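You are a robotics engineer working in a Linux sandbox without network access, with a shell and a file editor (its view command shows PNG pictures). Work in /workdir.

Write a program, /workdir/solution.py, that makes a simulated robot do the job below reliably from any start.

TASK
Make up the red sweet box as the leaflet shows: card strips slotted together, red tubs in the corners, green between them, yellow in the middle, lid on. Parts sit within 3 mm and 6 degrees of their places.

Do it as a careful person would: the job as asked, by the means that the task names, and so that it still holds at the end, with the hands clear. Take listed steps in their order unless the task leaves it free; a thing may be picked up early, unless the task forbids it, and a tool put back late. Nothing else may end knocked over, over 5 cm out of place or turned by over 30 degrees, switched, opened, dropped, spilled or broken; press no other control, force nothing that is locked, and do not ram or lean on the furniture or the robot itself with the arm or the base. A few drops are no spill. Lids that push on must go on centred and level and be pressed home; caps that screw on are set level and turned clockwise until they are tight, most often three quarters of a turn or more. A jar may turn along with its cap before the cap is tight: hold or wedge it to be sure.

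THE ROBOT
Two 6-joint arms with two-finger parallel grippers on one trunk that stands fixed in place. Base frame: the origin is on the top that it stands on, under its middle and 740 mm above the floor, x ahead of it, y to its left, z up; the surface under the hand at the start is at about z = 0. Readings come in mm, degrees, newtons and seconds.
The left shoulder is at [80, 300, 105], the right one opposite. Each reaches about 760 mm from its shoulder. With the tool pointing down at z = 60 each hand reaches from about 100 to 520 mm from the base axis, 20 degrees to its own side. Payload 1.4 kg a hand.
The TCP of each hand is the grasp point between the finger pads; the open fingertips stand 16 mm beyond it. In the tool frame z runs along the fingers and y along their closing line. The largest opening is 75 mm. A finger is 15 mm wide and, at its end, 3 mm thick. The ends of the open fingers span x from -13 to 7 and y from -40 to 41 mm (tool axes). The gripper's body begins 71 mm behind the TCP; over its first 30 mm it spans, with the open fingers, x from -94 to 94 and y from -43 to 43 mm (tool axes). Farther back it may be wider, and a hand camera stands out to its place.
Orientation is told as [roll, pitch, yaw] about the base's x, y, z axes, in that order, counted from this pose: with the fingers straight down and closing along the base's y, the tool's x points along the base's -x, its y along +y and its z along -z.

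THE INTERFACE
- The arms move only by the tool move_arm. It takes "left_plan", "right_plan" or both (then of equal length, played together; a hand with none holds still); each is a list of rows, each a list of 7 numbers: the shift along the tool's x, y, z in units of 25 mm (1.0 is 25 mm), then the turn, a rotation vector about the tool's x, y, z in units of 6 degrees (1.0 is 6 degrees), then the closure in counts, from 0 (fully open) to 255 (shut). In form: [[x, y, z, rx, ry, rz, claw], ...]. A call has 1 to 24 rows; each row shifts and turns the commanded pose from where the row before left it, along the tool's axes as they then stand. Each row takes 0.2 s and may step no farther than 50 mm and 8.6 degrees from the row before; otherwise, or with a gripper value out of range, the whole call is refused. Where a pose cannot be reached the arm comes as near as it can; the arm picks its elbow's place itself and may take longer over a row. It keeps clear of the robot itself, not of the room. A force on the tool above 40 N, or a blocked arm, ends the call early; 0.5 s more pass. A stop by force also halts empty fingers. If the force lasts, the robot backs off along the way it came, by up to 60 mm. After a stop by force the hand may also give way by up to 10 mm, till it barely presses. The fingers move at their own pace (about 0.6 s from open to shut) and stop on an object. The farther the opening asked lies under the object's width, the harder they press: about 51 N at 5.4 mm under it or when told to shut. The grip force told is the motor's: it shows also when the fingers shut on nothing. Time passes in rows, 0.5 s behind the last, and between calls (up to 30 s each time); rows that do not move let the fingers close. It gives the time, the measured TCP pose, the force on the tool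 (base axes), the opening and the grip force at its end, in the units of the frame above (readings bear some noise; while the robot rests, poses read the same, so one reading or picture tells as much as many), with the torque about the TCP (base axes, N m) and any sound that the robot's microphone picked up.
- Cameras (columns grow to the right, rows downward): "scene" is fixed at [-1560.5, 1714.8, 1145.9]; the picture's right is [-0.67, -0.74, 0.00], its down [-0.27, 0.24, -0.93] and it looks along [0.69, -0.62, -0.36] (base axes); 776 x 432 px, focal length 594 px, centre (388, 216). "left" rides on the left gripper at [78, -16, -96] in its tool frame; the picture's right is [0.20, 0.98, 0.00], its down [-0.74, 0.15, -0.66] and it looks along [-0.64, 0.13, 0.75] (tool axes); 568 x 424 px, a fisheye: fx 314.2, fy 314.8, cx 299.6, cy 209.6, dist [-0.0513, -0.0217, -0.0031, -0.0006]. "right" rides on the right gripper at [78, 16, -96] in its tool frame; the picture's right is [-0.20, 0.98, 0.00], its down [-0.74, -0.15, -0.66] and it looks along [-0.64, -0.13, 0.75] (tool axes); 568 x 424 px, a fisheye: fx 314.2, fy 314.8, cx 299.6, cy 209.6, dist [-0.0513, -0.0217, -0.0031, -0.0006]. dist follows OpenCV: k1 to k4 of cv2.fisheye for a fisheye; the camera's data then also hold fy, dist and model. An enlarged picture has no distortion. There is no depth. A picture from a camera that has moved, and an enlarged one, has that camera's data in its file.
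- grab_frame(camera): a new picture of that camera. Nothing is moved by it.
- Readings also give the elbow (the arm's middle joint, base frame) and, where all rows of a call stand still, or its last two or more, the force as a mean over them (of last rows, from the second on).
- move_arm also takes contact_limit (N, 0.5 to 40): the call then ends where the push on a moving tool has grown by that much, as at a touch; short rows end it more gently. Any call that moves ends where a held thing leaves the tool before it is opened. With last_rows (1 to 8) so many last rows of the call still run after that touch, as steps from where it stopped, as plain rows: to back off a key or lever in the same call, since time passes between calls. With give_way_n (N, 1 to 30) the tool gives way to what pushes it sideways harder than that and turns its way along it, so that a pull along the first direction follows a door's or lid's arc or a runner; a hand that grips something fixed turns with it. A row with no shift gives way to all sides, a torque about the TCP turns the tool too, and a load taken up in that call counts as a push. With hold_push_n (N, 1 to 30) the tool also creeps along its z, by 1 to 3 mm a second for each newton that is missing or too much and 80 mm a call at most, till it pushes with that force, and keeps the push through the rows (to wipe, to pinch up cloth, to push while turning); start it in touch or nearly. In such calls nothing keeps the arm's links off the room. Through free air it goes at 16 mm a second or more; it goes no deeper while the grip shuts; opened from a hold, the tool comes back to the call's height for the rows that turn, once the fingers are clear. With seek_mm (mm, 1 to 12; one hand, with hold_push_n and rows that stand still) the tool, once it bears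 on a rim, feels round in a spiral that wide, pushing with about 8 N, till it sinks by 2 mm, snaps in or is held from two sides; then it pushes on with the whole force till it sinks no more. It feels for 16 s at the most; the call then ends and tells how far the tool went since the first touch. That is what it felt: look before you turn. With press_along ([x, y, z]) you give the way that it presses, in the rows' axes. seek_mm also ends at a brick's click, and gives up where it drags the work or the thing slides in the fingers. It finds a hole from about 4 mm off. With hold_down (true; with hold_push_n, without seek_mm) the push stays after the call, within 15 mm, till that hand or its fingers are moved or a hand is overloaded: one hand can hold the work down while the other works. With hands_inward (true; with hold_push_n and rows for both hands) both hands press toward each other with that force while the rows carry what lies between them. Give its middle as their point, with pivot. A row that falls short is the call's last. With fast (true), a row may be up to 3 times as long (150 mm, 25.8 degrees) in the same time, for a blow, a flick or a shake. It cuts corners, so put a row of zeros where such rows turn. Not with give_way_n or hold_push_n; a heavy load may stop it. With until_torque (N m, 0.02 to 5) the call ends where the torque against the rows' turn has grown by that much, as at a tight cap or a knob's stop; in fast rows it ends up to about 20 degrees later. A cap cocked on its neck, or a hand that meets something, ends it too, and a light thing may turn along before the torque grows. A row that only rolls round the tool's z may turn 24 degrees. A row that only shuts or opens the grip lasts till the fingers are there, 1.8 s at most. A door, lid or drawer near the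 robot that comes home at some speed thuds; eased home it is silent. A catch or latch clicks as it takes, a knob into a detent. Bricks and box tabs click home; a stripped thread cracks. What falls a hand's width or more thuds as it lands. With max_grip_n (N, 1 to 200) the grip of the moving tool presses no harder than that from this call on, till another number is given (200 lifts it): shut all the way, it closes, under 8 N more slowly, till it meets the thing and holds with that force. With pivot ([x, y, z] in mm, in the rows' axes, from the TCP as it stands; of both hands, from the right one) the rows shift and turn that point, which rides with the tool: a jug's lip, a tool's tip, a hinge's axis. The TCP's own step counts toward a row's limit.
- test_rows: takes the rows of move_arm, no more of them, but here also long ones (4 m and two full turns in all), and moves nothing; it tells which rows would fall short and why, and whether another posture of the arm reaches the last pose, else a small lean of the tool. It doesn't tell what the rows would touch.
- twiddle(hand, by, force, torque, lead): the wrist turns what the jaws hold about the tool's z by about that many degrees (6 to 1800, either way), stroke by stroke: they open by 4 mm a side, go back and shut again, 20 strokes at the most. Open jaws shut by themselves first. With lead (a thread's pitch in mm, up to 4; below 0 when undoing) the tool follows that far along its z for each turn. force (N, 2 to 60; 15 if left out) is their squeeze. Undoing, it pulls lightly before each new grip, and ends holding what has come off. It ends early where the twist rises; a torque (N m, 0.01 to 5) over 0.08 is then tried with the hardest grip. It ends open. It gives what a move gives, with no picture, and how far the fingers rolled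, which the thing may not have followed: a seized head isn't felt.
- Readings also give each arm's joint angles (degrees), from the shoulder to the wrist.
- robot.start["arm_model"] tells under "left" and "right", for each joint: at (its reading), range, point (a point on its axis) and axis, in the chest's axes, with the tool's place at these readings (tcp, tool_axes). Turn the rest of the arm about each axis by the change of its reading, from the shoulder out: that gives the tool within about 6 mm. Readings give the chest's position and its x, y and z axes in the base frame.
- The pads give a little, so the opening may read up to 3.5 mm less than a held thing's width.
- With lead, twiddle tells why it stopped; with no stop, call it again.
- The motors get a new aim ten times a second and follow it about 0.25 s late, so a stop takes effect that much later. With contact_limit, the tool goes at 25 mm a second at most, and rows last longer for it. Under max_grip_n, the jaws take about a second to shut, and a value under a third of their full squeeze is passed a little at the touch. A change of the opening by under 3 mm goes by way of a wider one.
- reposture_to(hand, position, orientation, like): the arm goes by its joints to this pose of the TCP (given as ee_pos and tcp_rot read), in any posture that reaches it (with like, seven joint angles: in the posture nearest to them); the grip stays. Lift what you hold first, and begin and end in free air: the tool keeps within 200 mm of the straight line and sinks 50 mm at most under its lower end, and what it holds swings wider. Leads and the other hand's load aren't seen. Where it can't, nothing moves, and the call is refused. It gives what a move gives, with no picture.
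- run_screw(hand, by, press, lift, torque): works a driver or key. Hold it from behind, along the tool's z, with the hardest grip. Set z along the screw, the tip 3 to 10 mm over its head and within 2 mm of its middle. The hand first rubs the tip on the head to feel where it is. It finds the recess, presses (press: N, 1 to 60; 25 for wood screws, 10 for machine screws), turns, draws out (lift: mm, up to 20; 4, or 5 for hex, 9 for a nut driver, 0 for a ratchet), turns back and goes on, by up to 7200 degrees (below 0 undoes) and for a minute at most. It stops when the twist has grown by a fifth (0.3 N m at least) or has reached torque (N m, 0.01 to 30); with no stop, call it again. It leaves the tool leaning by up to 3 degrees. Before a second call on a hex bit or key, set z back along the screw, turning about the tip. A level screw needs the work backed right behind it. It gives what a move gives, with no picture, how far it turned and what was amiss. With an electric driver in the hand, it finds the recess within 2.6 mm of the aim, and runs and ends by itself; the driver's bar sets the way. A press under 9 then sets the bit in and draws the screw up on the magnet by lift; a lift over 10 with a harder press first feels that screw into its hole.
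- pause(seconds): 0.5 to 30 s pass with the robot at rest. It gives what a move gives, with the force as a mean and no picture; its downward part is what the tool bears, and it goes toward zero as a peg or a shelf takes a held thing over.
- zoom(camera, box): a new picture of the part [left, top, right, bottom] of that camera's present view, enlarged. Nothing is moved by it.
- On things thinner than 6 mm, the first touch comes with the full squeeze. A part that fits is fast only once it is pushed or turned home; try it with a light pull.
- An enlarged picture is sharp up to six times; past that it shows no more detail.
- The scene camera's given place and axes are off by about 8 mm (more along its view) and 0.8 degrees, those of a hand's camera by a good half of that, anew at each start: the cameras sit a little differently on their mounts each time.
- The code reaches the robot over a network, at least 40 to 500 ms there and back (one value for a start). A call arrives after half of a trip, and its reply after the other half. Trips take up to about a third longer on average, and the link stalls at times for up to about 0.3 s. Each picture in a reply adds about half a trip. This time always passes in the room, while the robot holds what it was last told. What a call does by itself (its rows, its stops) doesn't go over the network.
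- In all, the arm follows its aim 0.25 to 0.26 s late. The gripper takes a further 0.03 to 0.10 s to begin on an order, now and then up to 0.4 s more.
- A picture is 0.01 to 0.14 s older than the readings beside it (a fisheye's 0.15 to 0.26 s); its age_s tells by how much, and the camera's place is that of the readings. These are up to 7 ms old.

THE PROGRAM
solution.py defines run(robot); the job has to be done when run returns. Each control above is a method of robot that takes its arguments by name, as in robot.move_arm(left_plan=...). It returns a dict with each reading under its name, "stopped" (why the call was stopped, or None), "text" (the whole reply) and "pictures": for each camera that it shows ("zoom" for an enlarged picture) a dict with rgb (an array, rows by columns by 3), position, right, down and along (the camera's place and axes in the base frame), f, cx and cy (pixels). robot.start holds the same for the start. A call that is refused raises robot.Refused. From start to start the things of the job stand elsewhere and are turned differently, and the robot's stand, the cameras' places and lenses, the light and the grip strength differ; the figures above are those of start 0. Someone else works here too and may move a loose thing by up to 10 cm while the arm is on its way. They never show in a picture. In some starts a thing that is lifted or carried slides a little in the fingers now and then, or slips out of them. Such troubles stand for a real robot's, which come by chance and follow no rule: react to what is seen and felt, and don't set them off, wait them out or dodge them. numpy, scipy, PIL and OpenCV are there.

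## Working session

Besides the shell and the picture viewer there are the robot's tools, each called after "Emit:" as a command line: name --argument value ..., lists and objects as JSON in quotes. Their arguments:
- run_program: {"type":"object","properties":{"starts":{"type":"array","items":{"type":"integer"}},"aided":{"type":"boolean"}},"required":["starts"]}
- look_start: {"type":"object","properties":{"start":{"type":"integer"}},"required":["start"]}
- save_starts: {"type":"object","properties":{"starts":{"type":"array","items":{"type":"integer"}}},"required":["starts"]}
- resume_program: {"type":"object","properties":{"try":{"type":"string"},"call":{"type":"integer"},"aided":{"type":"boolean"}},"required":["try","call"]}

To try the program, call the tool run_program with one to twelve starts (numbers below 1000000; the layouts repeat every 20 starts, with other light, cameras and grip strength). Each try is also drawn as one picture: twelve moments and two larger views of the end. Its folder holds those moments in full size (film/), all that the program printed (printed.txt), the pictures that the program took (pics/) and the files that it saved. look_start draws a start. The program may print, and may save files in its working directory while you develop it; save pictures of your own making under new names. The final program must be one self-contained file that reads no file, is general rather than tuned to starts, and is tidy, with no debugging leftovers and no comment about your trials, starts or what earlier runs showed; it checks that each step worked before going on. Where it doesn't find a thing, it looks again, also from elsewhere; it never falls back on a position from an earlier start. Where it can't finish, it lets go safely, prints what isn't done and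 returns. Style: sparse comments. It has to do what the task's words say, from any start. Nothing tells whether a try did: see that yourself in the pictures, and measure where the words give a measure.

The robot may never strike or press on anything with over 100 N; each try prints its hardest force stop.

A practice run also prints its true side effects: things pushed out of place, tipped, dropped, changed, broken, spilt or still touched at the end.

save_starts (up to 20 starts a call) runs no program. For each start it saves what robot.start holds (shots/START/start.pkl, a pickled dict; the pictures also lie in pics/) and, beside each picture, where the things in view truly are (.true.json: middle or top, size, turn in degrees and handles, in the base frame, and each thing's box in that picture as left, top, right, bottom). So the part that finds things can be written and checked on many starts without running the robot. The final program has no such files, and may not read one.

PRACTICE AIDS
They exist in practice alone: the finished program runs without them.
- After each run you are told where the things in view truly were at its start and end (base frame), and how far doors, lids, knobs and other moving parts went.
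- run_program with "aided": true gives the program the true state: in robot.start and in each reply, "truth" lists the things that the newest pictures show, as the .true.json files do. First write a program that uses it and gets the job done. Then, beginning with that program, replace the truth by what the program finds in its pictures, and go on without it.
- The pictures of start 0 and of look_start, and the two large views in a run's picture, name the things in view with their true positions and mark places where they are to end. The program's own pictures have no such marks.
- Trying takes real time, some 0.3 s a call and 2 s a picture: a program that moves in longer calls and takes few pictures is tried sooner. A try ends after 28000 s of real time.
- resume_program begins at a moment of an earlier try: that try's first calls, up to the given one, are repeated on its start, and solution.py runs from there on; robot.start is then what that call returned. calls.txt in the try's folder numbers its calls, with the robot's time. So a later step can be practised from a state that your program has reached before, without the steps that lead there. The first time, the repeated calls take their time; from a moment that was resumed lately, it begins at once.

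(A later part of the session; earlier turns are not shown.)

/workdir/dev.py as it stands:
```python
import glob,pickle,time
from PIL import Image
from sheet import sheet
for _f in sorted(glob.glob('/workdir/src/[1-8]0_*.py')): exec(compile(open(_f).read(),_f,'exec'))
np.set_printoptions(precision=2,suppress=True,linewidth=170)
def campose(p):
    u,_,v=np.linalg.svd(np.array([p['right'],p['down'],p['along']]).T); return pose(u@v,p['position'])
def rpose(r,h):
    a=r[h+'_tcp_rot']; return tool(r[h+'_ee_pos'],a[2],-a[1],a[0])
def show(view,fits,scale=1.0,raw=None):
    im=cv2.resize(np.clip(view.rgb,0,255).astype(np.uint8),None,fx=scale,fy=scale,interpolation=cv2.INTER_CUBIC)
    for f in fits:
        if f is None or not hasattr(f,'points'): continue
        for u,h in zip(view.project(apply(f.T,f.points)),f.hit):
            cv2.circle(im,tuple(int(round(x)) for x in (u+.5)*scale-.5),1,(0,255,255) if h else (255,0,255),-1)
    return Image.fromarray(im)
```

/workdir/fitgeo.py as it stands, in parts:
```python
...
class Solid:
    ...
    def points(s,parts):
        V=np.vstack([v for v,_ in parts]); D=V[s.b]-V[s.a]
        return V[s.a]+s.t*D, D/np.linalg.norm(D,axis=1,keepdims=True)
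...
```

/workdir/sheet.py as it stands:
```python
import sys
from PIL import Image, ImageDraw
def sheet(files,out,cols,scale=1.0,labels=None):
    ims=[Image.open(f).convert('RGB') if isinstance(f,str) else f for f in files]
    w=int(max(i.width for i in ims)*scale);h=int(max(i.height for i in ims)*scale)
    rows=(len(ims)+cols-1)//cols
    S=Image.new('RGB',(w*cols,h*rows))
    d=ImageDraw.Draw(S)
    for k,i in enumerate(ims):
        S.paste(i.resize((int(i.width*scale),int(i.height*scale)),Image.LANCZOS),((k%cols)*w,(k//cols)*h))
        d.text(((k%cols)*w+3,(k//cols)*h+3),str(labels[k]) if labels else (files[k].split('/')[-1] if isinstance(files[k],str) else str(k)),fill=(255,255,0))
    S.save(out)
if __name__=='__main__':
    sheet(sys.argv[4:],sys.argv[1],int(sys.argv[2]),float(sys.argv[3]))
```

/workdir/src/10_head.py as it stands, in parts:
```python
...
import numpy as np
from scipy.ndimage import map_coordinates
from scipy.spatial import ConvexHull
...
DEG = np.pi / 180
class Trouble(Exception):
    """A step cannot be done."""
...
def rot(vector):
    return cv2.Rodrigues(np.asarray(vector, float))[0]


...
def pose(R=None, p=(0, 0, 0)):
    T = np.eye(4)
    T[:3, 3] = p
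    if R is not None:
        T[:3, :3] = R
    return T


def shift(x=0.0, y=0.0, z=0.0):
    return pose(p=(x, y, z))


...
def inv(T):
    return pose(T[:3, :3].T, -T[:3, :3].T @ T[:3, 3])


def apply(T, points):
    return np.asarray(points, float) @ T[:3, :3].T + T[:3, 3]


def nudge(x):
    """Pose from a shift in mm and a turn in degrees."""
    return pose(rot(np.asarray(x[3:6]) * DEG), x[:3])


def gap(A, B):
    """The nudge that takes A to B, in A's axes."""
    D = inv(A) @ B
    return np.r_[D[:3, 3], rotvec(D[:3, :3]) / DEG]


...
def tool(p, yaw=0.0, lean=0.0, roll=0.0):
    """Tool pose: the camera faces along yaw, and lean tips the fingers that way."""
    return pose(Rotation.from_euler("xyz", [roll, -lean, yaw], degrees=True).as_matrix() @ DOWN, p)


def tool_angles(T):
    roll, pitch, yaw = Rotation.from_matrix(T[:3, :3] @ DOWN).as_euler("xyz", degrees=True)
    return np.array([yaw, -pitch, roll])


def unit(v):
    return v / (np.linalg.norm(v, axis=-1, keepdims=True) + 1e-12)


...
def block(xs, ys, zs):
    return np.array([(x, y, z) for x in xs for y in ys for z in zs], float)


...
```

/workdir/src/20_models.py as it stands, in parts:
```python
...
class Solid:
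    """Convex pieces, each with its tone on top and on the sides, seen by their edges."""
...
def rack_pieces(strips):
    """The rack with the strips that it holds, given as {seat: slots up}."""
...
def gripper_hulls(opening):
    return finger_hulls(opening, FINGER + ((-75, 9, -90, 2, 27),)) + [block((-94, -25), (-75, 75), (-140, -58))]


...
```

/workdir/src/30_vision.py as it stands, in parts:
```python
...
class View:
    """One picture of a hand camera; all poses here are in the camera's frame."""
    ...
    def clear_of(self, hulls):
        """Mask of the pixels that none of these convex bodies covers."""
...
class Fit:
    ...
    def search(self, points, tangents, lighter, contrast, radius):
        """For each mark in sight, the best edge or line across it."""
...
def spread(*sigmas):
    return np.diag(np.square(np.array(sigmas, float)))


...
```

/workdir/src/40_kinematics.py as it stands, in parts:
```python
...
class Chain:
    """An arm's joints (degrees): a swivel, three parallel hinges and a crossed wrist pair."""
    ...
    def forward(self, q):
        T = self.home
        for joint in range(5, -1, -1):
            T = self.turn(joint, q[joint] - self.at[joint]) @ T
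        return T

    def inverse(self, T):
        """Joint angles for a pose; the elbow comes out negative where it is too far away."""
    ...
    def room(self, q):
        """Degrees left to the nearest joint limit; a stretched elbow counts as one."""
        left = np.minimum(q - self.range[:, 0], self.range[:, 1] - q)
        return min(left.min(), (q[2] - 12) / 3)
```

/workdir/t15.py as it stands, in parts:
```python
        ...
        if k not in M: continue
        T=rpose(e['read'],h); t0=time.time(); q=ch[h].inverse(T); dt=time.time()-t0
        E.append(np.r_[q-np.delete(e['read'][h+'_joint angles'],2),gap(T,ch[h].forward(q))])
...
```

View /workdir/tmp/a.png

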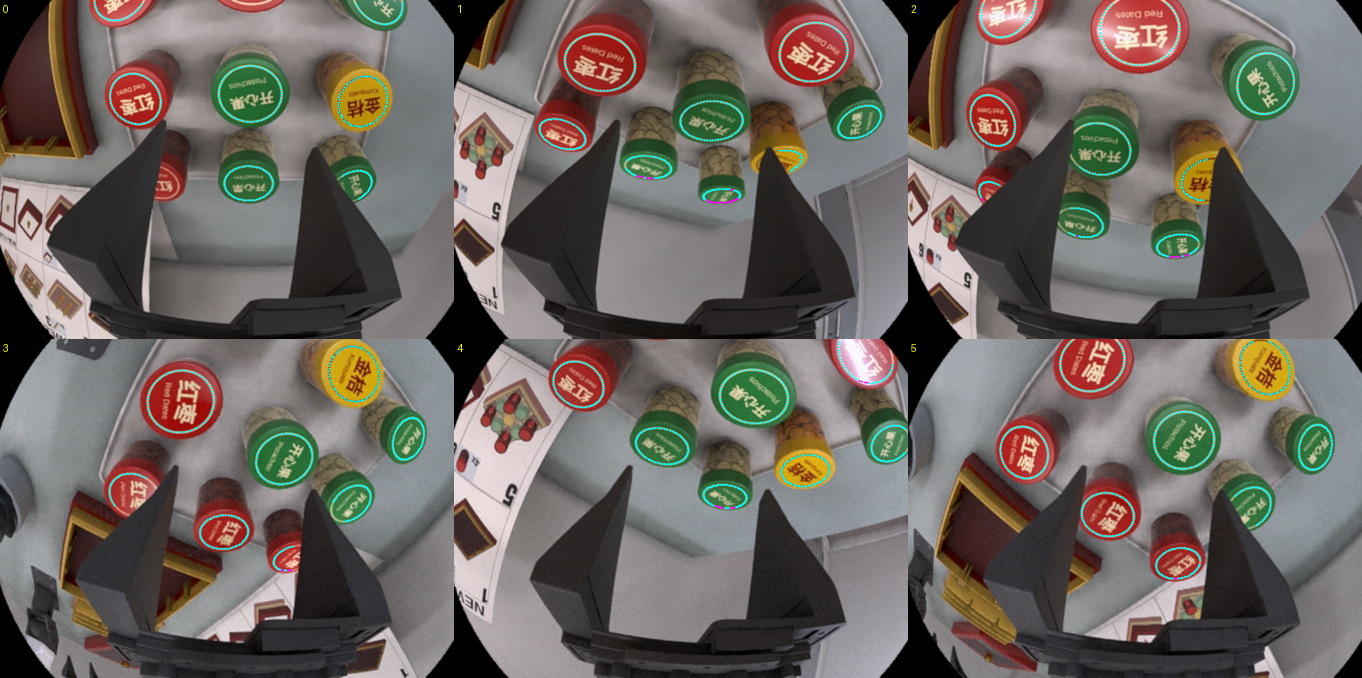

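```bash
cd /workdir && cat > t17.py <<'EOF'
exec(open('dev.py').read())
L=pickle.load(open(f'runs/006_start4/log.pkl','rb'))
print([ (i,l['short'],l['stop']) for i,l in enumerate(L) if l['short'] or l['stop']])
for i,l in enumerate(L[:37]):
    print(i,l['tag'],f"{l['left'][0][0]-L[i-1]['left'][0][0]:.1f}",l['left'][0]-l['left'][1],l['right'][0]-l['right'][1])
for s in (4,6):
    L=pickle.load(open(f'runs/006_start{s}/log.pkl','rb'))
    for h in ('left','right'):
        lag=np.array([l[h][0]-l[h][1] for l in L]).reshape(3,34,6)
        for g in lag: print(s,h,'band',(g[7:9].mean(0)-g[18:21].mean(0))/2,'mid',(g[7:9].mean(0)+g[18:21].mean(0))/2,'big',(g[27]-g[29])/2)
EOF
python3 t17.py
```

```text
[]
0 go 11.1 [-0.19 -0.49  0.03 -0.24  0.29 -0.09] [-0.25 -0.48  0.27 -0.49  0.26 -0.24]
1 wait 0.0 [-0.19 -0.49  0.03 -0.24  0.29 -0.09] [-0.23 -0.46  0.25 -0.49  0.26 -0.22]
2 wait 0.0 [-0.19 -0.47 -0.01 -0.21  0.29 -0.09] [-0.21 -0.55  0.34 -0.59  0.27 -0.2 ]
3 step 0.3 [-0.02 -0.74 -0.25  0.09  0.58  0.18] [ 0.05 -0.43 -0.09 -0.19  0.56  0.06]
4 step 0.3 [ 0.03 -0.85 -0.44  0.19  0.42  0.14] [ 0.13 -0.63 -0.34  0.08  0.62  0.14]
5 step 0.3 [ 0.1  -0.58 -0.74  0.52  0.51  0.41] [ 0.17 -0.53 -0.59  0.31  0.59  0.28]
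6 step 0.3 [ 0.24 -0.54 -0.56  0.39  0.76  0.45] [ 0.49 -0.75 -0.71  0.46  0.89  0.6 ]
7 step 0.3 [ 0.37 -0.84 -0.43  0.25  0.69  0.39] [ 0.21 -0.59 -0.54  0.41  0.46  0.24]
8 step 0.3 [ 0.32 -0.52 -0.52  0.42  0.65  0.54] [ 0.43 -0.83 -0.52  0.32  0.74  0.45]
9 step -0.3 [ 0.06 -0.22 -0.24  0.14  0.42  0.09] [ 0.15 -0.55 -0.2   0.02  0.45  0.17]
10 step -0.3 [-0.07  0.08  0.1  -0.2   0.13 -0.14] [-0.04 -0.24  0.1  -0.28  0.25 -0.12]
11 step -0.3 [-0.31  0.27  0.34 -0.34 -0.15 -0.38] [-0.18  0.08  0.35 -0.55 -0.04 -0.36]
12 step -0.3 [-0.54  0.48  0.46 -0.46 -0.44 -0.62] [-0.38  0.42  0.28 -0.31 -0.32 -0.55]
13 step -0.3 [-0.34  0.51  0.47 -0.59 -0.31 -0.82] [-0.22  0.63  0.28 -0.31 -0.4  -0.21]
14 step -0.3 [-0.49  0.4   0.79 -0.79 -0.62 -0.68] [-0.15  0.55  0.34 -0.39 -0.36 -0.34]
15 step -0.3 [-0.34  0.39  0.55 -0.74 -0.41 -0.34] [-0.24  0.47  0.36 -0.43 -0.47 -0.14]
16 step -0.3 [-0.29  0.28  0.58 -0.75 -0.4  -0.59] [-0.13  0.32  0.53 -0.66 -0.44 -0.24]
17 step -0.3 [-0.41  0.6   0.38 -0.48 -0.67 -0.71] [-0.43  0.67  0.31 -0.38 -0.74 -0.54]
18 step -0.3 [-0.32  0.46  0.39 -0.55 -0.69 -0.52] [-0.25  0.59  0.32 -0.52 -0.63 -0.17]
19 step -0.3 [-0.34  0.28  0.43 -0.62 -0.61 -0.26] [-0.27  0.4   0.54 -0.46 -0.72 -0.38]
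20 step -0.3 [-0.11  0.54  0.28 -0.46 -0.29 -0.43] [-0.35  0.3   0.38 -0.3  -0.81 -0.57]
21 step 0.3 [-0.06  0.23  0.06 -0.22 -0.1  -0.18] [-0.06  0.09  0.01  0.08 -0.5  -0.17]
22 step 0.3 [ 0.18 -0.06 -0.24  0.08  0.09  0.07] [ 0.16 -0.2  -0.28  0.36 -0.21  0.05]
23 step 0.3 [ 0.43 -0.37 -0.52  0.26  0.4   0.42] [ 0.23 -0.45 -0.52  0.45 -0.02  0.32]
24 step 0.3 [ 0.25 -0.63 -0.62  0.44  0.36  0.44] [ 0.55 -0.65 -0.78  0.61  0.29  0.64]
25 step 0.3 [ 0.24 -0.46 -0.66  0.41  0.32  0.43] [ 0.39 -0.65 -0.73  0.68  0.44  0.58]
26 step 0.3 [ 0.38 -0.86 -0.36  0.21  0.69  0.57] [ 0.37 -0.7  -0.52  0.31  0.47  0.46]
27 step 1.5 [ 0.08 -0.63 -0.76  0.86  0.47  0.31] [ 0.28 -0.56 -0.86  0.71  0.43  0.6 ]
28 step -1.5 [-0.29  0.67  0.22 -0.19 -0.37 -0.39] [-0.41  0.72  0.26 -0.28 -0.44 -0.2 ]
29 step -1.5 [-0.11  0.25  0.73 -0.8  -0.42 -0.33] [-0.34  0.67  0.13 -0.41 -0.85 -0.55]
30 step 1.5 [ 0.35 -1.01 -0.21  0.21  0.17  0.45] [ 0.36 -0.78 -0.64  0.32  0.34  0.26]
31 step 0.1 [ 0.43 -1.13 -0.29  0.31  0.27  0.53] [ 0.19 -0.83 -0.7   0.43  0.41  0.19]
32 step 0.1 [ 0.26 -0.94 -0.17  0.31  0.36  0.56] [ 0.29 -0.96 -0.52  0.28  0.51  0.29]
33 step 0.1 [ 0.34 -0.88 -0.38  0.36  0.46  0.64] [ 0.11 -0.48 -0.69  0.47  0.4   0.31]
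34 go -40.1 [-0.6  -0.36  0.42  0.54 -0.47 -0.7 ] [-0.17 -0.51  0.07  0.94 -0.42 -0.16]
35 wait 0.0 [-0.59 -0.35  0.4   0.54 -0.47 -0.69] [-0.17 -0.51  0.07  0.94 -0.42 -0.16]
36 wait 0.0 [-0.59 -0.35  0.4   0.54 -0.47 -0.69] [-0.15 -0.49  0.05  0.94 -0.42 -0.15]
4 left band [ 0.3  -0.55 -0.42  0.44  0.6   0.44] mid [ 0.04 -0.13 -0.05 -0.1   0.07  0.03] big [ 0.1  -0.44 -0.74  0.83  0.44  0.32]
4 left band [ 0.23 -0.74 -0.28  0.41  0.52  0.53] mid [ 0.03 -0.13 -0.   -0.09 -0.04  0.03] big [ 0.29 -0.38 -0.46  0.58  0.5   0.4 ]
4 left band [ 0.3  -0.69 -0.59  0.65  0.63  0.62] mid [ 0.   -0.28  0.19 -0.18 -0.07  0.08] big [ 0.18 -0.81 -0.46  0.54  0.62  0.52]
4 right band [ 0.31 -0.57 -0.47  0.4   0.66  0.36] mid [ 0.01 -0.14 -0.06 -0.03 -0.06 -0.01] big [ 0.31 -0.62 -0.5   0.56  0.64  0.57]
4 right band [ 0.22 -0.63 -0.48  0.39  0.53  0.3 ] mid [-0.03  0.12 -0.13  0.04 -0.17  0.04] big [ 0.37 -0.38 -0.68  0.56  0.6   0.37]
4 right band [ 0.26 -0.9  -0.17  0.23  0.6   0.25] mid [ 0.01  0.01 -0.21  0.09 -0.05  0.02] big [ 0.3  -0.98 -0.25  0.29  0.63  0.45]
6 left band [ 0.17 -0.74 -0.35  0.42  0.53  0.2 ] mid [-0.01 -0.18 -0.01 -0.07 -0.12 -0.12] big [ 0.14 -0.5  -0.53  0.52  0.47  0.21]
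6 left band [ 0.31 -0.59 -0.44  0.45  0.74  0.35] mid [ 0.1  -0.06 -0.16  0.03  0.03  0.11] big [ 0.27 -0.6  -0.43  0.53  0.61  0.38]
6 left band [ 0.27 -0.95 -0.27  0.28  0.56  0.34] mid [-0.01 -0.05 -0.22  0.   -0.22 -0.09] big [ 0.17 -0.71 -0.46  0.54  0.56  0.37]
6 right band [ 0.3  -0.65 -0.3   0.41  0.57  0.41] mid [-0.02  0.09 -0.28  0.11  0.03 -0.05] big [ 0.2  -0.59 -0.57  0.56  0.5   0.32]
6 right band [ 0.35 -0.46 -0.59  0.49  0.59  0.45] mid [-0.06  0.04 -0.25  0.2  -0.07 -0.06] big [ 0.42 -0.43 -0.49  0.52  0.65  0.37]
6 right band [ 0.31 -0.71 -0.3   0.19  0.51  0.45] mid [ 0.05  0.05 -0.4   0.08 -0.04 -0.06] big [ 0.24 -0.69 -0.51  0.48  0.55  0.49]
```

```bash
cd /workdir
cat > t18.py <<'EOF'
exec(open('dev.py').read())
C=pickle.load(open('tmp/cal.pkl','rb'))
p=C[4][40]['pic']; print({k:v for k,v in p.items() if k!='rgb'})
for s in C:
  for h in ('left','right'):
    X=[inv(campose(e['pic']))@rpose(e['read'],h) for e in C[s] if e['cam']==h]
    print(np.std([gap(X[0],x) for x in X],0))
# kinds
O=pickle.load(open('tmp/obs.pkl','rb'))
true={45:True,15:True,-15:False,-45:False}
for s in C:
    E=[e for e in C[s] if e['tag']=='rack']; OO=[o for o in O[s] if o['k']=='rack']
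    for e,o in zip(E,OO):
        v=View(e['pic']); clear=v.clear_of([apply(o['X'],x) for x in gripper_hulls(75)]); out=[]; t0=time.time()
        F={up:Fit(v,Solid(rack_pieces({k:up for k in true}),spacing=1.5),o['T'],spread(*[.05]*6),clear,1.5) for up in (True,False)}
        for seat in true:
            sc=[]
            for up,f in F.items():
                m=(np.abs(f.points[:,1]-seat)<3)&(np.abs(np.abs(f.points[:,0])-31.5)<5)
                sc.append(f'{f.hit[m].sum()}/{m.sum()}')
            out.append(' '.join(sc))
        print(s,' | '.join(out),f'{time.time()-t0:.2f}')
EOF
python3 t18.py
```

```text
{'position': array([ 266.4, -106.7,  192.3]), 'right': array([-0.9 ,  0.44,  0.  ]), 'down': array([0.29, 0.6 , 0.75]), 'along': array([ 0.32,  0.67, -0.66]), 'f': 314.2, 'cx': 299.6, 'cy': 209.6, 'fy': 314.8, 'dist': array([-0.05, -0.02, -0.  , -0.  ]), 'model': 'fisheye', 'age_s': 0.227}
[0.51 0.51 0.2  0.05 0.06 0.03]
[0.33 0.73 0.16 0.04 0.06 0.03]
[0.29 0.53 0.18 0.02 0.04 0.02]
[0.73 0.46 0.15 0.03 0.05 0.03]
4 0/0 13/13 | 2/2 12/13 | 0/4 12/12 | 3/12 12/12 0.20
4 36/48 4/9 | 4/8 2/3 | 0/8 12/12 | 1/8 14/16 0.16
4 42/52 5/12 | 2/7 4/12 | 0/6 12/12 | 1/4 16/18 0.14
4 23/26 5/12 | 6/7 4/10 | 2/6 18/18 | 75/75 127/127 0.14
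4 19/21 4/9 | 7/8 8/12 | 1/4 16/16 | 3/3 28/28 0.14
4 2/2 16/20 | 6/6 9/20 | 1/7 12/12 | 3/28 12/12 0.16
19 1/2 15/16 | 2/2 16/16 | 0/5 15/15 | 3/10 12/12 0.16
19 69/69 103/103 | 3/3 12/20 | 0/4 14/16 | 4/15 12/12 0.15
19 64/65 5/12 | 5/6 1/3 | 1/7 9/9 | 0/7 16/16 0.27
19 53/55 5/12 | 5/8 4/12 | 1/8 12/12 | 1/6 16/16 0.15
19 25/27 6/12 | 8/9 6/12 | 1/1 10/10 | 3/3 20/20 0.24
19 11/12 2/6 | 7/9 5/12 | 2/6 17/17 | 3/3 18/18 0.14
```

```bash
cd /workdir && cat > t19.py <<'EOF'
exec(open('dev.py').read())
C=pickle.load(open('tmp/cal.pkl','rb'))
O=pickle.load(open('tmp/obs.pkl','rb'))
ims=[]
for s in C:
    E=[e for e in C[s] if e['tag']=='rack']; OO=[o for o in O[s] if o['k']=='rack']
    for i,(e,o) in enumerate(zip(E,OO)):
        v=View(e['pic']); print(s,i,inv(o['T'])[:3,3],tool_angles(inv(o['T'])@o['X']))
        if (s,i) in((4,0),(4,1),(4,3),(19,1)):
            ims.append(Image.fromarray(e['pic']['rgb'][:300,60:540]))
sheet(ims,'tmp/a.png',2,1.3)
EOF
python3 t19.py; sed -e "s/T=rpose(e\['read'\],h)/T=campose(e['pic'])@inv(campose(st['pictures'][h]))@rpose(st,h)/" t15.py > t15b.py; python3 t15b.py >/dev/null; sed -e "s/for mode in (.*):/for mode in ('gb','gbs'):/" t16.py > t16b.py; python3 t16b.py | grep rms | cut -c1-70
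```

```text
4 0 [-155.84   39.72  184.32] [-1.81 14.59 -0.5 ]
4 1 [-52.1  -85.88 169.05] [72.39  9.87  0.98]
4 2 [-50.03 -75.39 162.6 ] [65.11 13.29 -2.43]
4 3 [-88.51 -48.75 187.98] [63.5  -0.92 -2.2 ]
4 4 [-89.96 -45.29 185.47] [48.23 -6.49  0.22]
4 5 [-83.13  56.74 194.9 ] [-22.5    6.59   0.71]
19 0 [-139.59   29.97  182.9 ] [-3.18 15.76 -0.92]
19 1 [-59.75  48.07 223.53] [-11.42 -12.05  -3.05]
19 2 [-47.8  -90.94 170.85] [70.54  6.57  4.55]
19 3 [-46.62 -78.47 166.61] [63.17 12.51 -2.53]
19 4 [-84.7  -51.16 185.81] [62.74 -3.34 -3.84]
19 5 [-87.37 -49.93 184.14] [46.48 -9.42 -2.47]
4 right gb   cost 157 rms [0.67 0.74 0.54 0.12 0.21 0.17] off [ 0.   -
4 right gbs  cost 103 rms [0.69 0.62 0.4  0.12 0.17 0.22] off [-0.36 -
4 left gb   cost 34 rms [0.41 0.7  0.29 0.16 0.1  0.19] off [ 0.47 -1.
4 left gbs  cost 32 rms [0.39 0.71 0.29 0.17 0.08 0.19] off [ 0.73 -0.
19 right gb   cost 65 rms [0.6  0.64 0.3  0.12 0.1  0.16] off [ 0.18  
19 right gbs  cost 53 rms [0.55 0.62 0.28 0.1  0.09 0.14] off [ 0.23  
19 left gb   cost 28 rms [0.49 0.74 0.34 0.13 0.1  0.14] off [ 0.28 -0
19 left gbs  cost 20 rms [0.42 0.51 0.33 0.11 0.09 0.12] off [ 1.76  0
```

View /workdir/tmp/a.png

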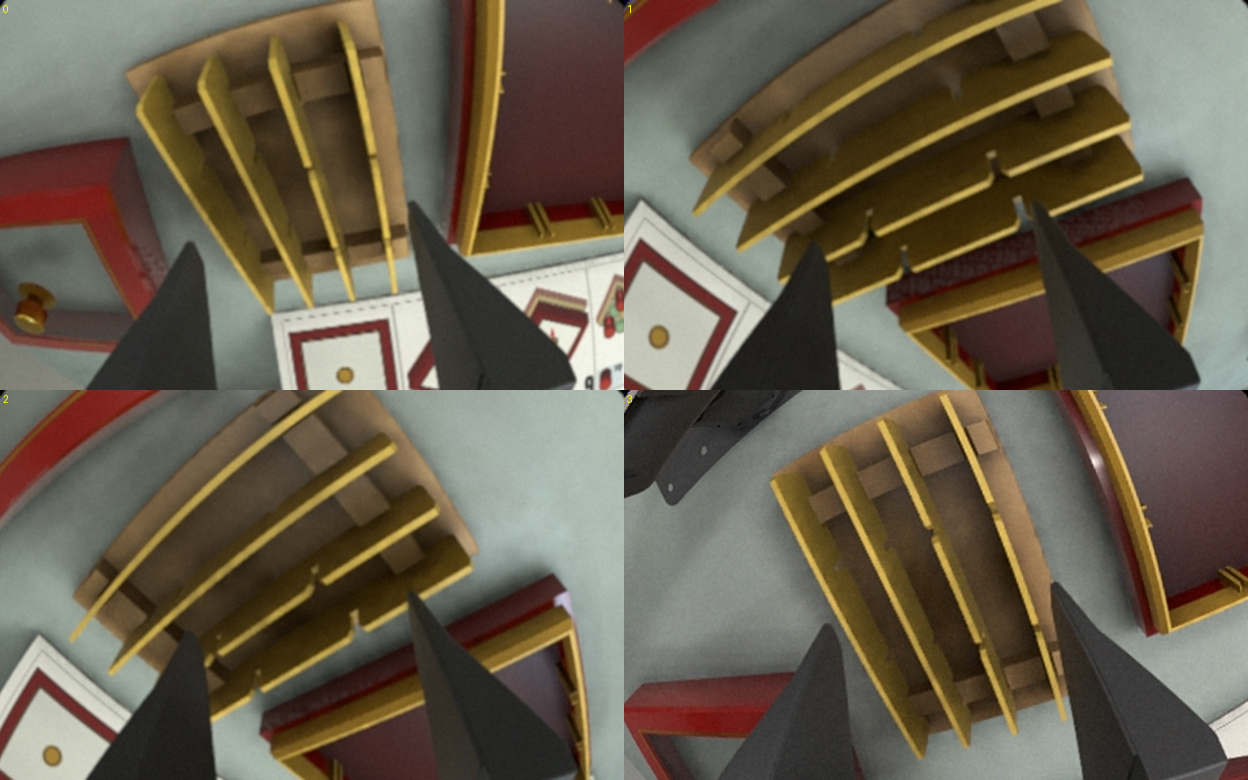

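```bash
cd /workdir && cat > src/50_arm.py <<'EOF'
class Filter:
    """Kalman filter for the arms' errors and the places of box, rack and lid."""

    def __init__(self):
        self.x, self.P = np.zeros(0), np.zeros((0, 0))

    def add(self, sigmas):
        part = np.arange(len(sigmas)) + len(self.x)
        self.x, self.P = np.r_[self.x, np.zeros(len(part))], block_diag(self.P, spread(*sigmas))
        return part

    def loosen(self, part, sigmas, keep=1.0):
        """Let a part drift by sigmas, remembering the share keep of it."""
        self.x[part] *= keep
        self.P[part] *= keep
        self.P[:, part] *= keep
        self.P[part, part] += np.square(sigmas)

    @staticmethod
    def linear(predict, x):
        T = predict(x)
        return T, np.stack([gap(T, predict(x + step)) / 0.01 for step in 0.01 * np.eye(len(x))], 1)

    def expect(self, predict):
        T, H = self.linear(predict, self.x)
        return T, H @ self.P @ H.T

    def correct(self, predict, fit, limit=np.inf):
        """Take in a fit, unless its surprise is over the limit."""
        noise = np.linalg.inv(fit.info + 1e-3 * np.eye(6)) + spread(0.2, 0.2, 0.25, 0.08, 0.08, 0.06)
        x = self.x
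        for _ in range(2):
            T, H = self.linear(predict, x)
            miss = gap(T, fit.T) + H @ (x - self.x)
            weight = np.linalg.inv(H @ self.P @ H.T + noise)
            gain = self.P @ H.T @ weight
            x = self.x + gain @ miss
        self.surprise = miss @ weight @ miss
        if self.surprise > limit:
            return False
        P = self.P - gain @ H @ self.P
        self.x, self.P = x, (P + P.T) / 2
        return True


# ---------------------------------------------------------------- arms

# Degrees by which friction makes each joint trail its aim.
TRAIL = np.array([0.27, 0.62, 0.42, 0.42, 0.55, 0.38])
# Part of the tool's error that holds only near the present posture.
SLACK = np.array([0.7, 0.7, 0.5, 0.17, 0.17, 0.2])
FINGERTIPS = block([0], (-25, 25), [16])


class Arm:
    """An arm that moves to true poses, as far as the filter knows its errors."""

    def __init__(self, robot, hand, estimate):
        self.robot, self.hand, self.estimate = robot, hand, estimate
        self.side = 1 if hand == "left" else -1
        self.chain = Chain(robot.start, hand)
        self.base = self.chain.points[0]
        self.offsets, self.slopes = estimate.add([2.5] * 6), estimate.add([0.015] * 6)
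        self.footing, self.tip = estimate.add([3, 1, 1]), estimate.add([2, 2, 2, 0.4, 0.4, 0.4])
        self.slack = estimate.add(SLACK)
        self.note(robot.start)
        self.aim, self.q_seen, self.claw, self.gains = self.read, self.q, 0.0, None
        self.mount = inv(camera_pose(robot.start["pictures"][hand])) @ self.read
        self.load = None

    def note(self, reply):
        roll, pitch, yaw = reply[self.hand + "_tcp_rot"]
        self.read = tool(reply[self.hand + "_ee_pos"], yaw, -pitch, roll)
        self.q = self.chain.inverse(self.read)
        self.opening = reply[self.hand + "_opening"]

    def fading(self, q):
        return np.exp(-np.linalg.norm(q - self.q_seen) / 40)

    def pose_at(self, q, x):
        bent = q - self.chain.at
        bent[3] = bent[1:4].sum()
        rise, about_x, about_y = x[self.footing]
        footing = shift(*self.base) @ nudge([0, 0, rise, about_x, about_y, 0]) @ shift(*-self.base)
        return (footing @ self.chain.forward(q + x[self.offsets] + x[self.slopes] * bent)
                @ nudge(x[self.tip] + self.fading(q) * x[self.slack]))

    def where(self):
        return self.pose_at(self.q, self.estimate.x)

    def world(self):
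        """The base frame as the camera sees it."""
        return self.mount @ inv(self.where())

    def joints(self, T, rounds=3):
        q = self.chain.inverse(T)
        for _ in range(rounds):
            q = np.clip(q, self.chain.range[:, 0] - 10, self.chain.range[:, 1] + 10)
            q = self.chain.inverse(T @ inv(self.pose_at(q, self.estimate.x)) @ self.chain.forward(q))
        return q

    def eased(self, T):
        """Joints for T, with the fingers tipped outward as far as the limits need."""
        across = unit(np.cross(T[:3, 3] - self.base, [0, 0, 1]))
        for lean in np.r_[0:8, 8:36:2]:
            q = self.joints(pose(rot(across * lean * DEG) @ T[:3, :3], T[:3, 3]))
            if self.chain.room(q) > 1:
                return q
        raise Trouble(f"the {self.hand} arm does not reach {T[:3, 3].round()}")

    def send(self, rows, **options):
        reply = self.robot.move_arm(**{self.hand + "_plan": [[*map(float, row), self.claw] for row in rows]},
                                    **options)
        self.note(reply)
        done = not reply["stopped"] and not any("reach" in key for key in reply)
        if not done:
            self.aim = self.read
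        return done

    def play(self, path, free=True):
        """Follow joint angles, one row each, with the aim led ahead of the friction."""
        path, rows = [self.q, *path], []
        for k in range(1, len(path)):
            way = path[k] - path[max(k - 4, 0)]
            lead = TRAIL * np.sign(way) * np.clip(np.abs(way) / 0.05 - 1, 0, 1)
            step = gap(self.aim, self.chain.forward(path[k] + lead))
            n = int(max(np.linalg.norm(step[:3]) / 45, np.linalg.norm(step[3:]) / 8)) + 1
            for part in range(n):
                row = gap(self.aim, self.chain.forward(path[k] + lead)) / (n - part)
                self.aim = self.aim @ nudge(row)
                rows.append(row / [25, 25, 25, 6, 6, 6])
        rows.append(np.zeros(6))
        if not all(self.send(rows[k:k + 24]) for k in range(0, len(rows), 24)):
            return False
        if free:
            miss = np.clip(path[-1] - self.q, -0.6, 0.6)
            self.aim = self.chain.forward(self.chain.inverse(self.aim) - 0.35 * miss)
        return True

    def straight(self, A, B, step):
        turn = gap(A, B)[3:]
        n = int(max(np.linalg.norm(B[:3, 3] - A[:3, 3]) / step, np.linalg.norm(turn) / 5)) + 1
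        return [self.eased(pose(A[:3, :3] @ rot(turn * DEG * s), A[:3, 3] + s * (B[:3, 3] - A[:3, 3])))
                for s in np.arange(1, n + 1) / n]

    def line(self, T, step=8.0, free=True):
        return self.play(self.straight(self.where(), T, step), free)

    def rise(self, height, step=8.0):
        return self.line(shift(z=height) @ self.where(), step)

    def travel(self, T, height):
        """Up to the height, across by the joints, and down to T."""
        start = self.where()
        up, over = (shift(z=max(height - P[2, 3], 0)) @ P for P in (start, T))
        path = self.straight(start, up, 12) if up[2, 3] - start[2, 3] > 2 else []
        first, last = self.eased(up), self.eased(over)
        n = int(max(np.linalg.norm(over[:3, 3] - up[:3, 3]) / 28, np.abs(last - first).max() / 5)) + 2
        for s in np.arange(1, n + 1) / n:
            s -= 0.5 * np.sin(2 * np.pi * s) / (2 * np.pi)
            P = self.pose_at(first + s * (last - first), self.estimate.x)
            P[2, 3] = up[2, 3] + s * (over[2, 3] - up[2, 3])
            path.append(self.eased(P))
        if over[2, 3] - T[2, 3] > 2:
            path += self.straight(over, T, 10)
        if not self.play(path):
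            raise Trouble(f"the {self.hand} arm was stopped on its way")

    def off(self, T, points):
        """How far these points of the tool are from their places at T; height counts half."""
        return np.linalg.norm((apply(self.where(), points) - apply(T, points)) * [1, 1, 0.5], axis=1).max()

    def settle(self, T, points=FINGERTIPS, within=1.0, tries=6):
        for _ in range(tries):
            if self.off(T, points) < within:
                return True
            self.line(T)
        return self.off(T, points) < 2 * within

    def grip(self, opening, force=200):
        self.claw = float(np.clip(255 * (1 - opening / 75), 0, 255))
        self.send(np.zeros((3, 6)), max_grip_n=force)

    def view(self, box=None):
        """A new picture, with the mask of what the hand and its load leave in sight."""
        if box is None:
            picture = self.robot.grab_frame(camera=self.hand)["pictures"][self.hand]
        else:
            picture = self.robot.zoom(camera=self.hand, box=[int(v) for v in box])["pictures"]["zoom"]
        view = View(picture, self.gains if box is not None else None)
        self.gains = view.gains
        view.hand = view.clear_of([apply(self.mount, hull) for hull in gripper_hulls(self.opening)])
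        return view


def camera_pose(picture):
    u, _, v = np.linalg.svd(np.array([picture["right"], picture["down"], picture["along"]]).T)
    return pose(u @ v, picture["position"])
EOF
sed -i 's/^from scipy.ndimage import map_coordinates/from scipy.linalg import block_diag\nfrom scipy.ndimage import map_coordinates/' src/10_head.py
python3 - <<'EOF'
exec(open('/workdir/dev.py').read())
st=pickle.load(open('/workdir/shots/4/start.pkl','rb'))
p=st['pictures']['left']; print(p['right'].tolist(),p['position'].tolist())
class R: start=st
F=Filter(); a=Arm(R,'left',F)
t0=time.time()
for i in range(100): a.where()
print((time.time()-t0)*10,'ms')
t0=time.time()
for i in range(100): a.joints(tool([300,200,100],10,10))
print((time.time()-t0)*10,'ms')
EOF
```

```text
[-0.2067, 0.9784, -0.0072] [320.1, 278.3, 214.6]
0.11324405670166016 ms
1.5977215766906738 ms
```

```bash
cd /workdir && cat > tmp/exp2.py <<'EOF'
def run(robot):
    F=Filter(); arms={h:Arm(robot,h,F) for h in('left','right')}
    for a in arms.values(): a.travel(tool([200,470*a.side,125],50*a.side),125)
    a=arms['left']
    def test(T):
        q=a.chain.inverse(T); rows=[]; P=a.aim; q0=a.q
        for s in np.linspace(0,1,9)[1:]:
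            N=a.chain.forward(q0+s*(q-q0)); g=gap(P,N); P=N; rows.append([*map(float,g/[25,25,25,6,6,6]),0])
        r=robot.test_rows(left_plan=rows)
        return f"room {a.chain.room(q):.0f} "+r['text'][:230].replace('\n',' ')
    for p,yaw,lean in [((200,300,66),0,0),((180,300,66),0,0),((160,300,66),0,0),((140,300,66),0,0),((180,300,66),0,15),((160,300,66),-90,0),((130,300,66),-90,0),((110,300,66),-90,0),
        ((140,0,66),0,0),((110,0,66),0,0),((80,0,66),0,0),((120,0,66),-45,0),((90,-60,66),-45,20),((70,0,66),-90,0),((155,-217,66),-45,30),((155,-217,66),-135,30),((120,-190,66),-90,30)]:
        print(p,yaw,lean,test(tool(p,yaw,lean)))
EOF
cat src/10_head.py src/40_kinematics.py src/50_arm.py > solution.py; sed -n '/^def spread/,/^$/p' src/30_vision.py >> solution.py; cat tmp/exp2.py >> solution.py
```

```text
(no output)
```

Emit:
run_program --starts '[4]'

```text
start 4: the program ran to its end; ended at 8 s after 19 calls; force stops 0; side effects: none; picture: runs/007_start4/film.png
truly, at the start (base frame, mm): red sweet box middle [347.0, 2.0, 20.0], turned -94.0 degrees; slotted card strip middle [370.0, -150.0, 25.0], turned 0.0 degrees; slotted card strip middle [370.0, -180.0, 25.0], turned 0.0 degrees; slotted card strip middle [370.0, -210.0, 25.0], turned 0.0 degrees; slotted card strip middle [370.0, -240.0, 25.0], turned 0.0 degrees; pistachio tub middle [291.0, 364.0, 35.0], turned -115.0 degrees; red date tub middle [291.0, 280.0, 35.0], turned -68.0 degrees; red date tub middle [291.0, 196.0, 35.0], turned -71.0 degrees; kumquat tub middle [375.0, 364.0, 35.0], turned -74.0 degrees; pistachio tub middle [375.0, 280.0, 35.0], turned -77.0 degrees; red date tub middle [375.0, 196.0, 35.0], turned -80.0 degrees; pistachio tub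 middle [463.0, 379.0, 35.0], turned 30.0 degrees; pistachio tub middle [459.0, 280.0, 35.0], turned -86.0 degrees; red date tub middle [459.0, 196.0, 35.0], turned -89.0 degrees; sweet box lid middle [378.0, -410.0, 36.0], turned -108.0 degrees; white tub tray middle [375.0, 280.0, 7.0], turned -90.0 degrees
truly, at the end (base frame, mm): red sweet box middle [347.0, 2.0, 20.0], turned -94.0 degrees; slotted card strip middle [370.0, -150.0, 25.0], turned 0.0 degrees; slotted card strip middle [370.0, -180.0, 25.0], turned 0.0 degrees; slotted card strip middle [370.0, -210.0, 25.0], turned 0.0 degrees; slotted card strip middle [370.0, -240.0, 25.0], turned 0.0 degrees; pistachio tub middle [291.0, 364.0, 35.0], turned -115.0 degrees; red date tub middle [291.0, 280.0, 35.0], turned -68.0 degrees; red date tub middle [291.0, 196.0, 35.0], turned -71.0 degrees; kumquat tub middle [375.0, 364.0, 35.0], turned -74.0 degrees; pistachio tub middle [375.0, 280.0, 35.0], turned -77.0 degrees; red date tub middle [375.0, 196.0, 35.0], turned -80.0 degrees; pistachio tub middle [463.0, 379.0, 35.0], turned 30.0 degrees; pistachio tub middle [459.0, 280.0, 35.0], turned -86.0 degrees; red date tub middle [459.0, 196.0, 35.0], turned -89.0 degrees; sweet box lid middle [378.0, -410.0, 36.0], turned -108.0 degrees; white tub tray middle [375.0, 280.0, 7.0], turned -90.0 degrees
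ld meet the robot's body; short by 15.0 mm and 4.0 degrees; no clear posture reaches the last pose from here; it does with the tool turned by [-21.0, 21.0, 0.0] degrees about
(140, 300, 66) 0 0 room 16 left hand would fall short: row 6, 7, 8 (row 6: the arm would meet the robot's body; short by 3.0 mm and 1.0 degrees; no clear posture reaches the last pose from here; it does with the tool turned by [21.0, 21.0, 0.0] degrees abou
(180, 300, 66) 0 15 room 26 left hand would fall short: row 6, 7, 8 (row 6: the arm would meet the robot's body; short by 6.0 mm and 2.0 degrees; no clear posture reaches the last pose from here; it does with the tool turned by [0.0, 30.0, 0.0] degrees about
(160, 300, 66) -90 0 room 13 left hand would fall short: row 7, 8 (row 7: the arm would meet the robot's body; short by 13.0 mm and 12.0 degrees; no clear posture reaches the last pose from here)
(130, 300, 66) -90 0 room 8 left hand would fall short: row 6, 7, 8 (row 6: the arm would meet the robot's body; short by 15.0 mm and 12.0 degrees; no clear posture reaches the last pose from here)
(110, 300, 66) -90 0 room 4 left hand would fall short: row 6, 7, 8 (row 6: the arm would meet the robot's body; short by 26.0 mm and 20.0 degrees; no clear posture reaches the last pose from here)
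(140, 0, 66) 0 0 room 25 every row is in reach
(110, 0, 66) 0 0 room 25 every row is in reach
(80, 0, 66) 0 0 room 25 left hand would fall short: row 8 (row 8: the arm would meet the robot's body; short by 15.0 mm and 1.0 degrees; no clear posture reaches the last pose from here; it does with the tool turned by [-11.0, 11.0, 0.0] degrees about th
(120, 0, 66) -45 0 room 24 every row is in reach
(90, -60, 66) -45 20 room 30 left hand would fall short: row 8 (row 8: the arm would meet the robot's body; short by 31.0 mm and 4.0 degrees; no clear posture reaches the last pose from here; it does with the tool turned by [-10.0, 10.0, -5.0] degrees about t
(70, 0, 66) -90 0 room 23 left hand would fall short: row 8 (row 8: the arm would meet the robot's body; short by 15.0 mm and 3.0 degrees; no clear posture reaches the last pose from here)
(155, -217, 66) -45 30 room 15 every row is in reach
(155, -217, 66) -135 30 room 10 every row is in reach
(120, -190, 66) -90 30 room 22 left hand would fall short: row 8 (row 8: the arm would meet the robot's body; short by 14.0 mm and 2.0 degrees; no clear posture reaches the last pose from here; it does with the tool turned by [0.0, 13.0, -8.0] degrees about the
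```

```bash
cd /workdir && cat runs/007_start4/printed.txt | cut -c1-260
```

```text
(200, 300, 66) 0 0 room 23 every row is in reach
(180, 300, 66) 0 0 room 21 left hand would fall short: row 8 (row 8: the arm would meet the robot's body; short by 20.0 mm and 6.0 degrees; no clear posture reaches the last pose from here; it does with the tool turned by [-11.0, 11.0, 0.0] degrees about th
(160, 300, 66) 0 0 room 19 left hand would fall short: row 7, 8 (row 7: the arm would meet the robot's body; short by 15.0 mm and 4.0 degrees; no clear posture reaches the last pose from here; it does with the tool turned by [-21.0, 21.0, 0.0] degrees about
(140, 300, 66) 0 0 room 16 left hand would fall short: row 6, 7, 8 (row 6: the arm would meet the robot's body; short by 3.0 mm and 1.0 degrees; no clear posture reaches the last pose from here; it does with the tool turned by [21.0, 21.0, 0.0] degrees abou
(180, 300, 66) 0 15 room 26 left hand would fall short: row 6, 7, 8 (row 6: the arm would meet the robot's body; short by 6.0 mm and 2.0 degrees; no clear posture reaches the last pose from here; it does with the tool turned by [0.0, 30.0, 0.0] degrees about
(160, 300, 66) -90 0 room 13 left hand would fall short: row 7, 8 (row 7: the arm would meet the robot's body; short by 13.0 mm and 12.0 degrees; no clear posture reaches the last pose from here)
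(130, 300, 66) -90 0 room 8 left hand would fall short: row 6, 7, 8 (row 6: the arm would meet the robot's body; short by 15.0 mm and 12.0 degrees; no clear posture reaches the last pose from here)
(110, 300, 66) -90 0 room 4 left hand would fall short: row 6, 7, 8 (row 6: the arm would meet the robot's body; short by 26.0 mm and 20.0 degrees; no clear posture reaches the last pose from here)
(140, 0, 66) 0 0 room 25 every row is in reach
(110, 0, 66) 0 0 room 25 every row is in reach
(80, 0, 66) 0 0 room 25 left hand would fall short: row 8 (row 8: the arm would meet the robot's body; short by 15.0 mm and 1.0 degrees; no clear posture reaches the last pose from here; it does with the tool turned by [-11.0, 11.0, 0.0] degrees about th
(120, 0, 66) -45 0 room 24 every row is in reach
(90, -60, 66) -45 20 room 30 left hand would fall short: row 8 (row 8: the arm would meet the robot's body; short by 31.0 mm and 4.0 degrees; no clear posture reaches the last pose from here; it does with the tool turned by [-10.0, 10.0, -5.0] degrees about t
(70, 0, 66) -90 0 room 23 left hand would fall short: row 8 (row 8: the arm would meet the robot's body; short by 15.0 mm and 3.0 degrees; no clear posture reaches the last pose from here)
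(155, -217, 66) -45 30 room 15 every row is in reach
(155, -217, 66) -135 30 room 10 every row is in reach
(120, -190, 66) -90 30 room 22 left hand would fall short: row 8 (row 8: the arm would meet the robot's body; short by 14.0 mm and 2.0 degrees; no clear posture reaches the last pose from here; it does with the tool turned by [0.0, 13.0, -8.0] degrees about th
```

```bash
cd /workdir && cat > tmp/exp2.py <<'EOF'
import re,pickle
def run(robot):
    F=Filter(); arms={h:Arm(robot,h,F) for h in('left','right')}
    for a in arms.values(): a.travel(tool([200,470*a.side,125],50*a.side),125)
    a=arms['left']; out=[]
    def ray(c,az,turn,lean,z):
        rs=np.arange(190,75,-6.); Ts=[tool([c[0]+r*np.cos(az*DEG),c[1]+r*np.sin(az*DEG),z],az+turn,lean) for r in rs]
        q=a.chain.inverse(Ts[0]); P=a.aim; rows=[]
        for N in [a.chain.forward(a.q+s*(q-a.q)) for s in (.25,.5,.75)]+Ts:
            g=gap(P,N); P=N; rows.append([*map(float,g/[25,25,25,6,6,6]),0])
        r=robot.test_rows(left_plan=rows); t=r['text']
        if not out: print([k for k in r],t)
        m=re.search(r'\(row (\d+): ([^;]*)',t); k=int(m.group(1))-4 if m else len(rs)-1
        k=max(k,0); out.append((c,az,turn,lean,z,rs[k],m and m.group(2)))
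        return f"{rs[k]:3.0f}{'' if m and 'body' in m.group(2) else '*'}({a.chain.room(a.chain.inverse(Ts[k])):.0f})"
    for az in (0,-50):
      for z in (66,115):
        for lean in (-20,-10,0,15):
            print(az,z,lean,[ray((60,300),az,t,lean,z) for t in (-100,-70,-40,0,40,70,100)])
    for lean in (0,20):
        print('mast',lean,[ray((0,0),0,t,lean,66) for t in (-135,-90,-45,0,45)])
    pickle.dump(out,open('log.pkl','wb'))
EOF
cat src/10_head.py src/40_kinematics.py src/50_arm.py > solution.py; sed -n '/^def spread/,/^$/p' src/30_vision.py >> solution.py; cat tmp/exp2.py >> solution.py
```

```text
(no output)
```

Emit:
run_program --starts '[4]'

```text
start 4: the program ran to its end; ended at 18 s after 124 calls; force stops 0; side effects: none; picture: runs/008_start4/film.png
truly, at the start (base frame, mm): red sweet box middle [347.0, 2.0, 20.0], turned -94.0 degrees; slotted card strip middle [370.0, -150.0, 25.0], turned 0.0 degrees; slotted card strip middle [370.0, -180.0, 25.0], turned 0.0 degrees; slotted card strip middle [370.0, -210.0, 25.0], turned 0.0 degrees; slotted card strip middle [370.0, -240.0, 25.0], turned 0.0 degrees; pistachio tub middle [291.0, 364.0, 35.0], turned -115.0 degrees; red date tub middle [291.0, 280.0, 35.0], turned -68.0 degrees; red date tub middle [291.0, 196.0, 35.0], turned -71.0 degrees; kumquat tub middle [375.0, 364.0, 35.0], turned -74.0 degrees; pistachio tub middle [375.0, 280.0, 35.0], turned -77.0 degrees; red date tub middle [375.0, 196.0, 35.0], turned -80.0 degrees; pistachio tub middle [463.0, 379.0, 35.0], turned 30.0 degrees; pistachio tub middle [459.0, 280.0, 35.0], turned -86.0 degrees; red date tub middle [459.0, 196.0, 35.0], turned -89.0 degrees; sweet box lid middle [378.0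, -410.0, 36.0], turned -108.0 degrees; white tub tray middle [375.0, 280.0, 7.0], turned -90.0 degrees
truly, at the end (base frame, mm): red sweet box middle [347.0, 2.0, 20.0], turned -94.0 degrees; slotted card strip middle [370.0, -150.0, 25.0], turned 0.0 degrees; slotted card strip middle [370.0, -180.0, 25.0], turned 0.0 degrees; slotted card strip middle [370.0, -210.0, 25.0], turned 0.0 degrees; slotted card strip middle [370.0, -240.0, 25.0], turned 0.0 degrees; pistachio tub middle [291.0, 364.0, 35.0], turned -115.0 degrees; red date tub middle [291.0, 280.0, 35.0], turned -68.0 degrees; red date tub middle [291.0, 196.0, 35.0], turned -71.0 degrees; kumquat tub middle [375.0, 364.0, 35.0], turned -74.0 degrees; pistachio tub middle [375.0, 280.0, 35.0], turned -77.0 degrees; red date tub middle [375.0, 196.0, 35.0], turned -80.0 degrees; pistachio tub middle [463.0, 379.0, 35.0], turned 30.0 degrees; pistachio tub middle [459.0, 280.0, 35.0], turned -86.0 degrees; red date tub middle [459.0, 196.0, 35.0], turned -89.0 degrees; sweet box lid middle [378.0, -410.0, 36.0], turned -108.0 degrees; white tub tray middle [375.0, 280.0, 7.0], turned -90.0 degrees
['stopped', 'text', 'left hand would fall short', 'pictures'] left hand would fall short: row 15, 16, 17, 18, 19, 20, 21, 22, 23 (row 15: the arm would meet the robot's body; short by 3.0 mm and 0.0 degrees; no clear posture reaches the last pose from here)
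0 66 -20 ['124(16)', '106(14)', ' 94(13)', ' 94(13)', ' 76(12)', '106(14)', '124(16)']
0 66 -10 ['124(16)', '112(16)', '100(16)', '106(16)', ' 82(14)', '112(16)', '124(16)']
0 66 0 ['124(16)', '118(18)', '112(19)', '136(23)', ' 88(16)', '118(18)', '124(16)']
0 66 15 ['118(11)', '124(19)', '112(22)', '172(34)', '100(19)', '124(19)', '118(11)']
0 115 -20 ['100(0)', '100(1)', ' 94(1)', ' 76*(-1)', ' 94(1)', '100(1)', '106(1)']
0 115 -10 ['106(2)', '100(3)', ' 94(3)', ' 76*(2)', ' 88(3)', '100(3)', '106(2)']
0 115 0 ['106(2)', '100(5)', ' 88(5)', ' 82(5)', ' 88(5)', '106(5)', '106(2)']
0 115 15 ['106*(-1)', '106(5)', ' 88(7)', '106(13)', ' 82(6)', '106(5)', '106*(-1)']
-50 66 -20 ['118(15)', '124(16)', '124(14)', '106(13)', ' 76(12)', '106(14)', '124(16)']
-50 66 -10 ['118(16)', '124(18)', '124(18)', '106(16)', ' 82(14)', '112(16)', '124(16)']
-50 66 0 ['118(15)', '124(19)', '124(21)', '136(23)', ' 88(16)', '118(18)', '124(16)']
-50 66 15 ['118(11)', '124(19)', '118(23)', '172(34)', '100(19)', '124(19)', '118(11)']
-50 115 -20 ['100(1)', '100(1)', ' 94(1)', ' 76*(-1)', ' 94(1)', '100(1)', '106(1)']
-50 115 -10 ['100(1)', '100(3)', ' 88(3)', ' 76*(2)', ' 88(3)', '100(3)', '106(2)']
-50 115 0 ['106(2)', '100(5)', ' 88(5)', ' 82(5)', ' 88(5)', '106(5)', '106(2)']
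-50 115 15 ['106*(-1)', '106(5)', ' 82(6)', '106(13)', ' 82(6)', '106(5)', '106*(-1)']
mast 0 ['100(24)', ' 76(23)', ' 76*(24)', ' 82(25)', '100*(-2)']
mast 20 [' 88(34)', ' 82(36)', ' 76*(35)', '130(28)', '166*(-2)']
```

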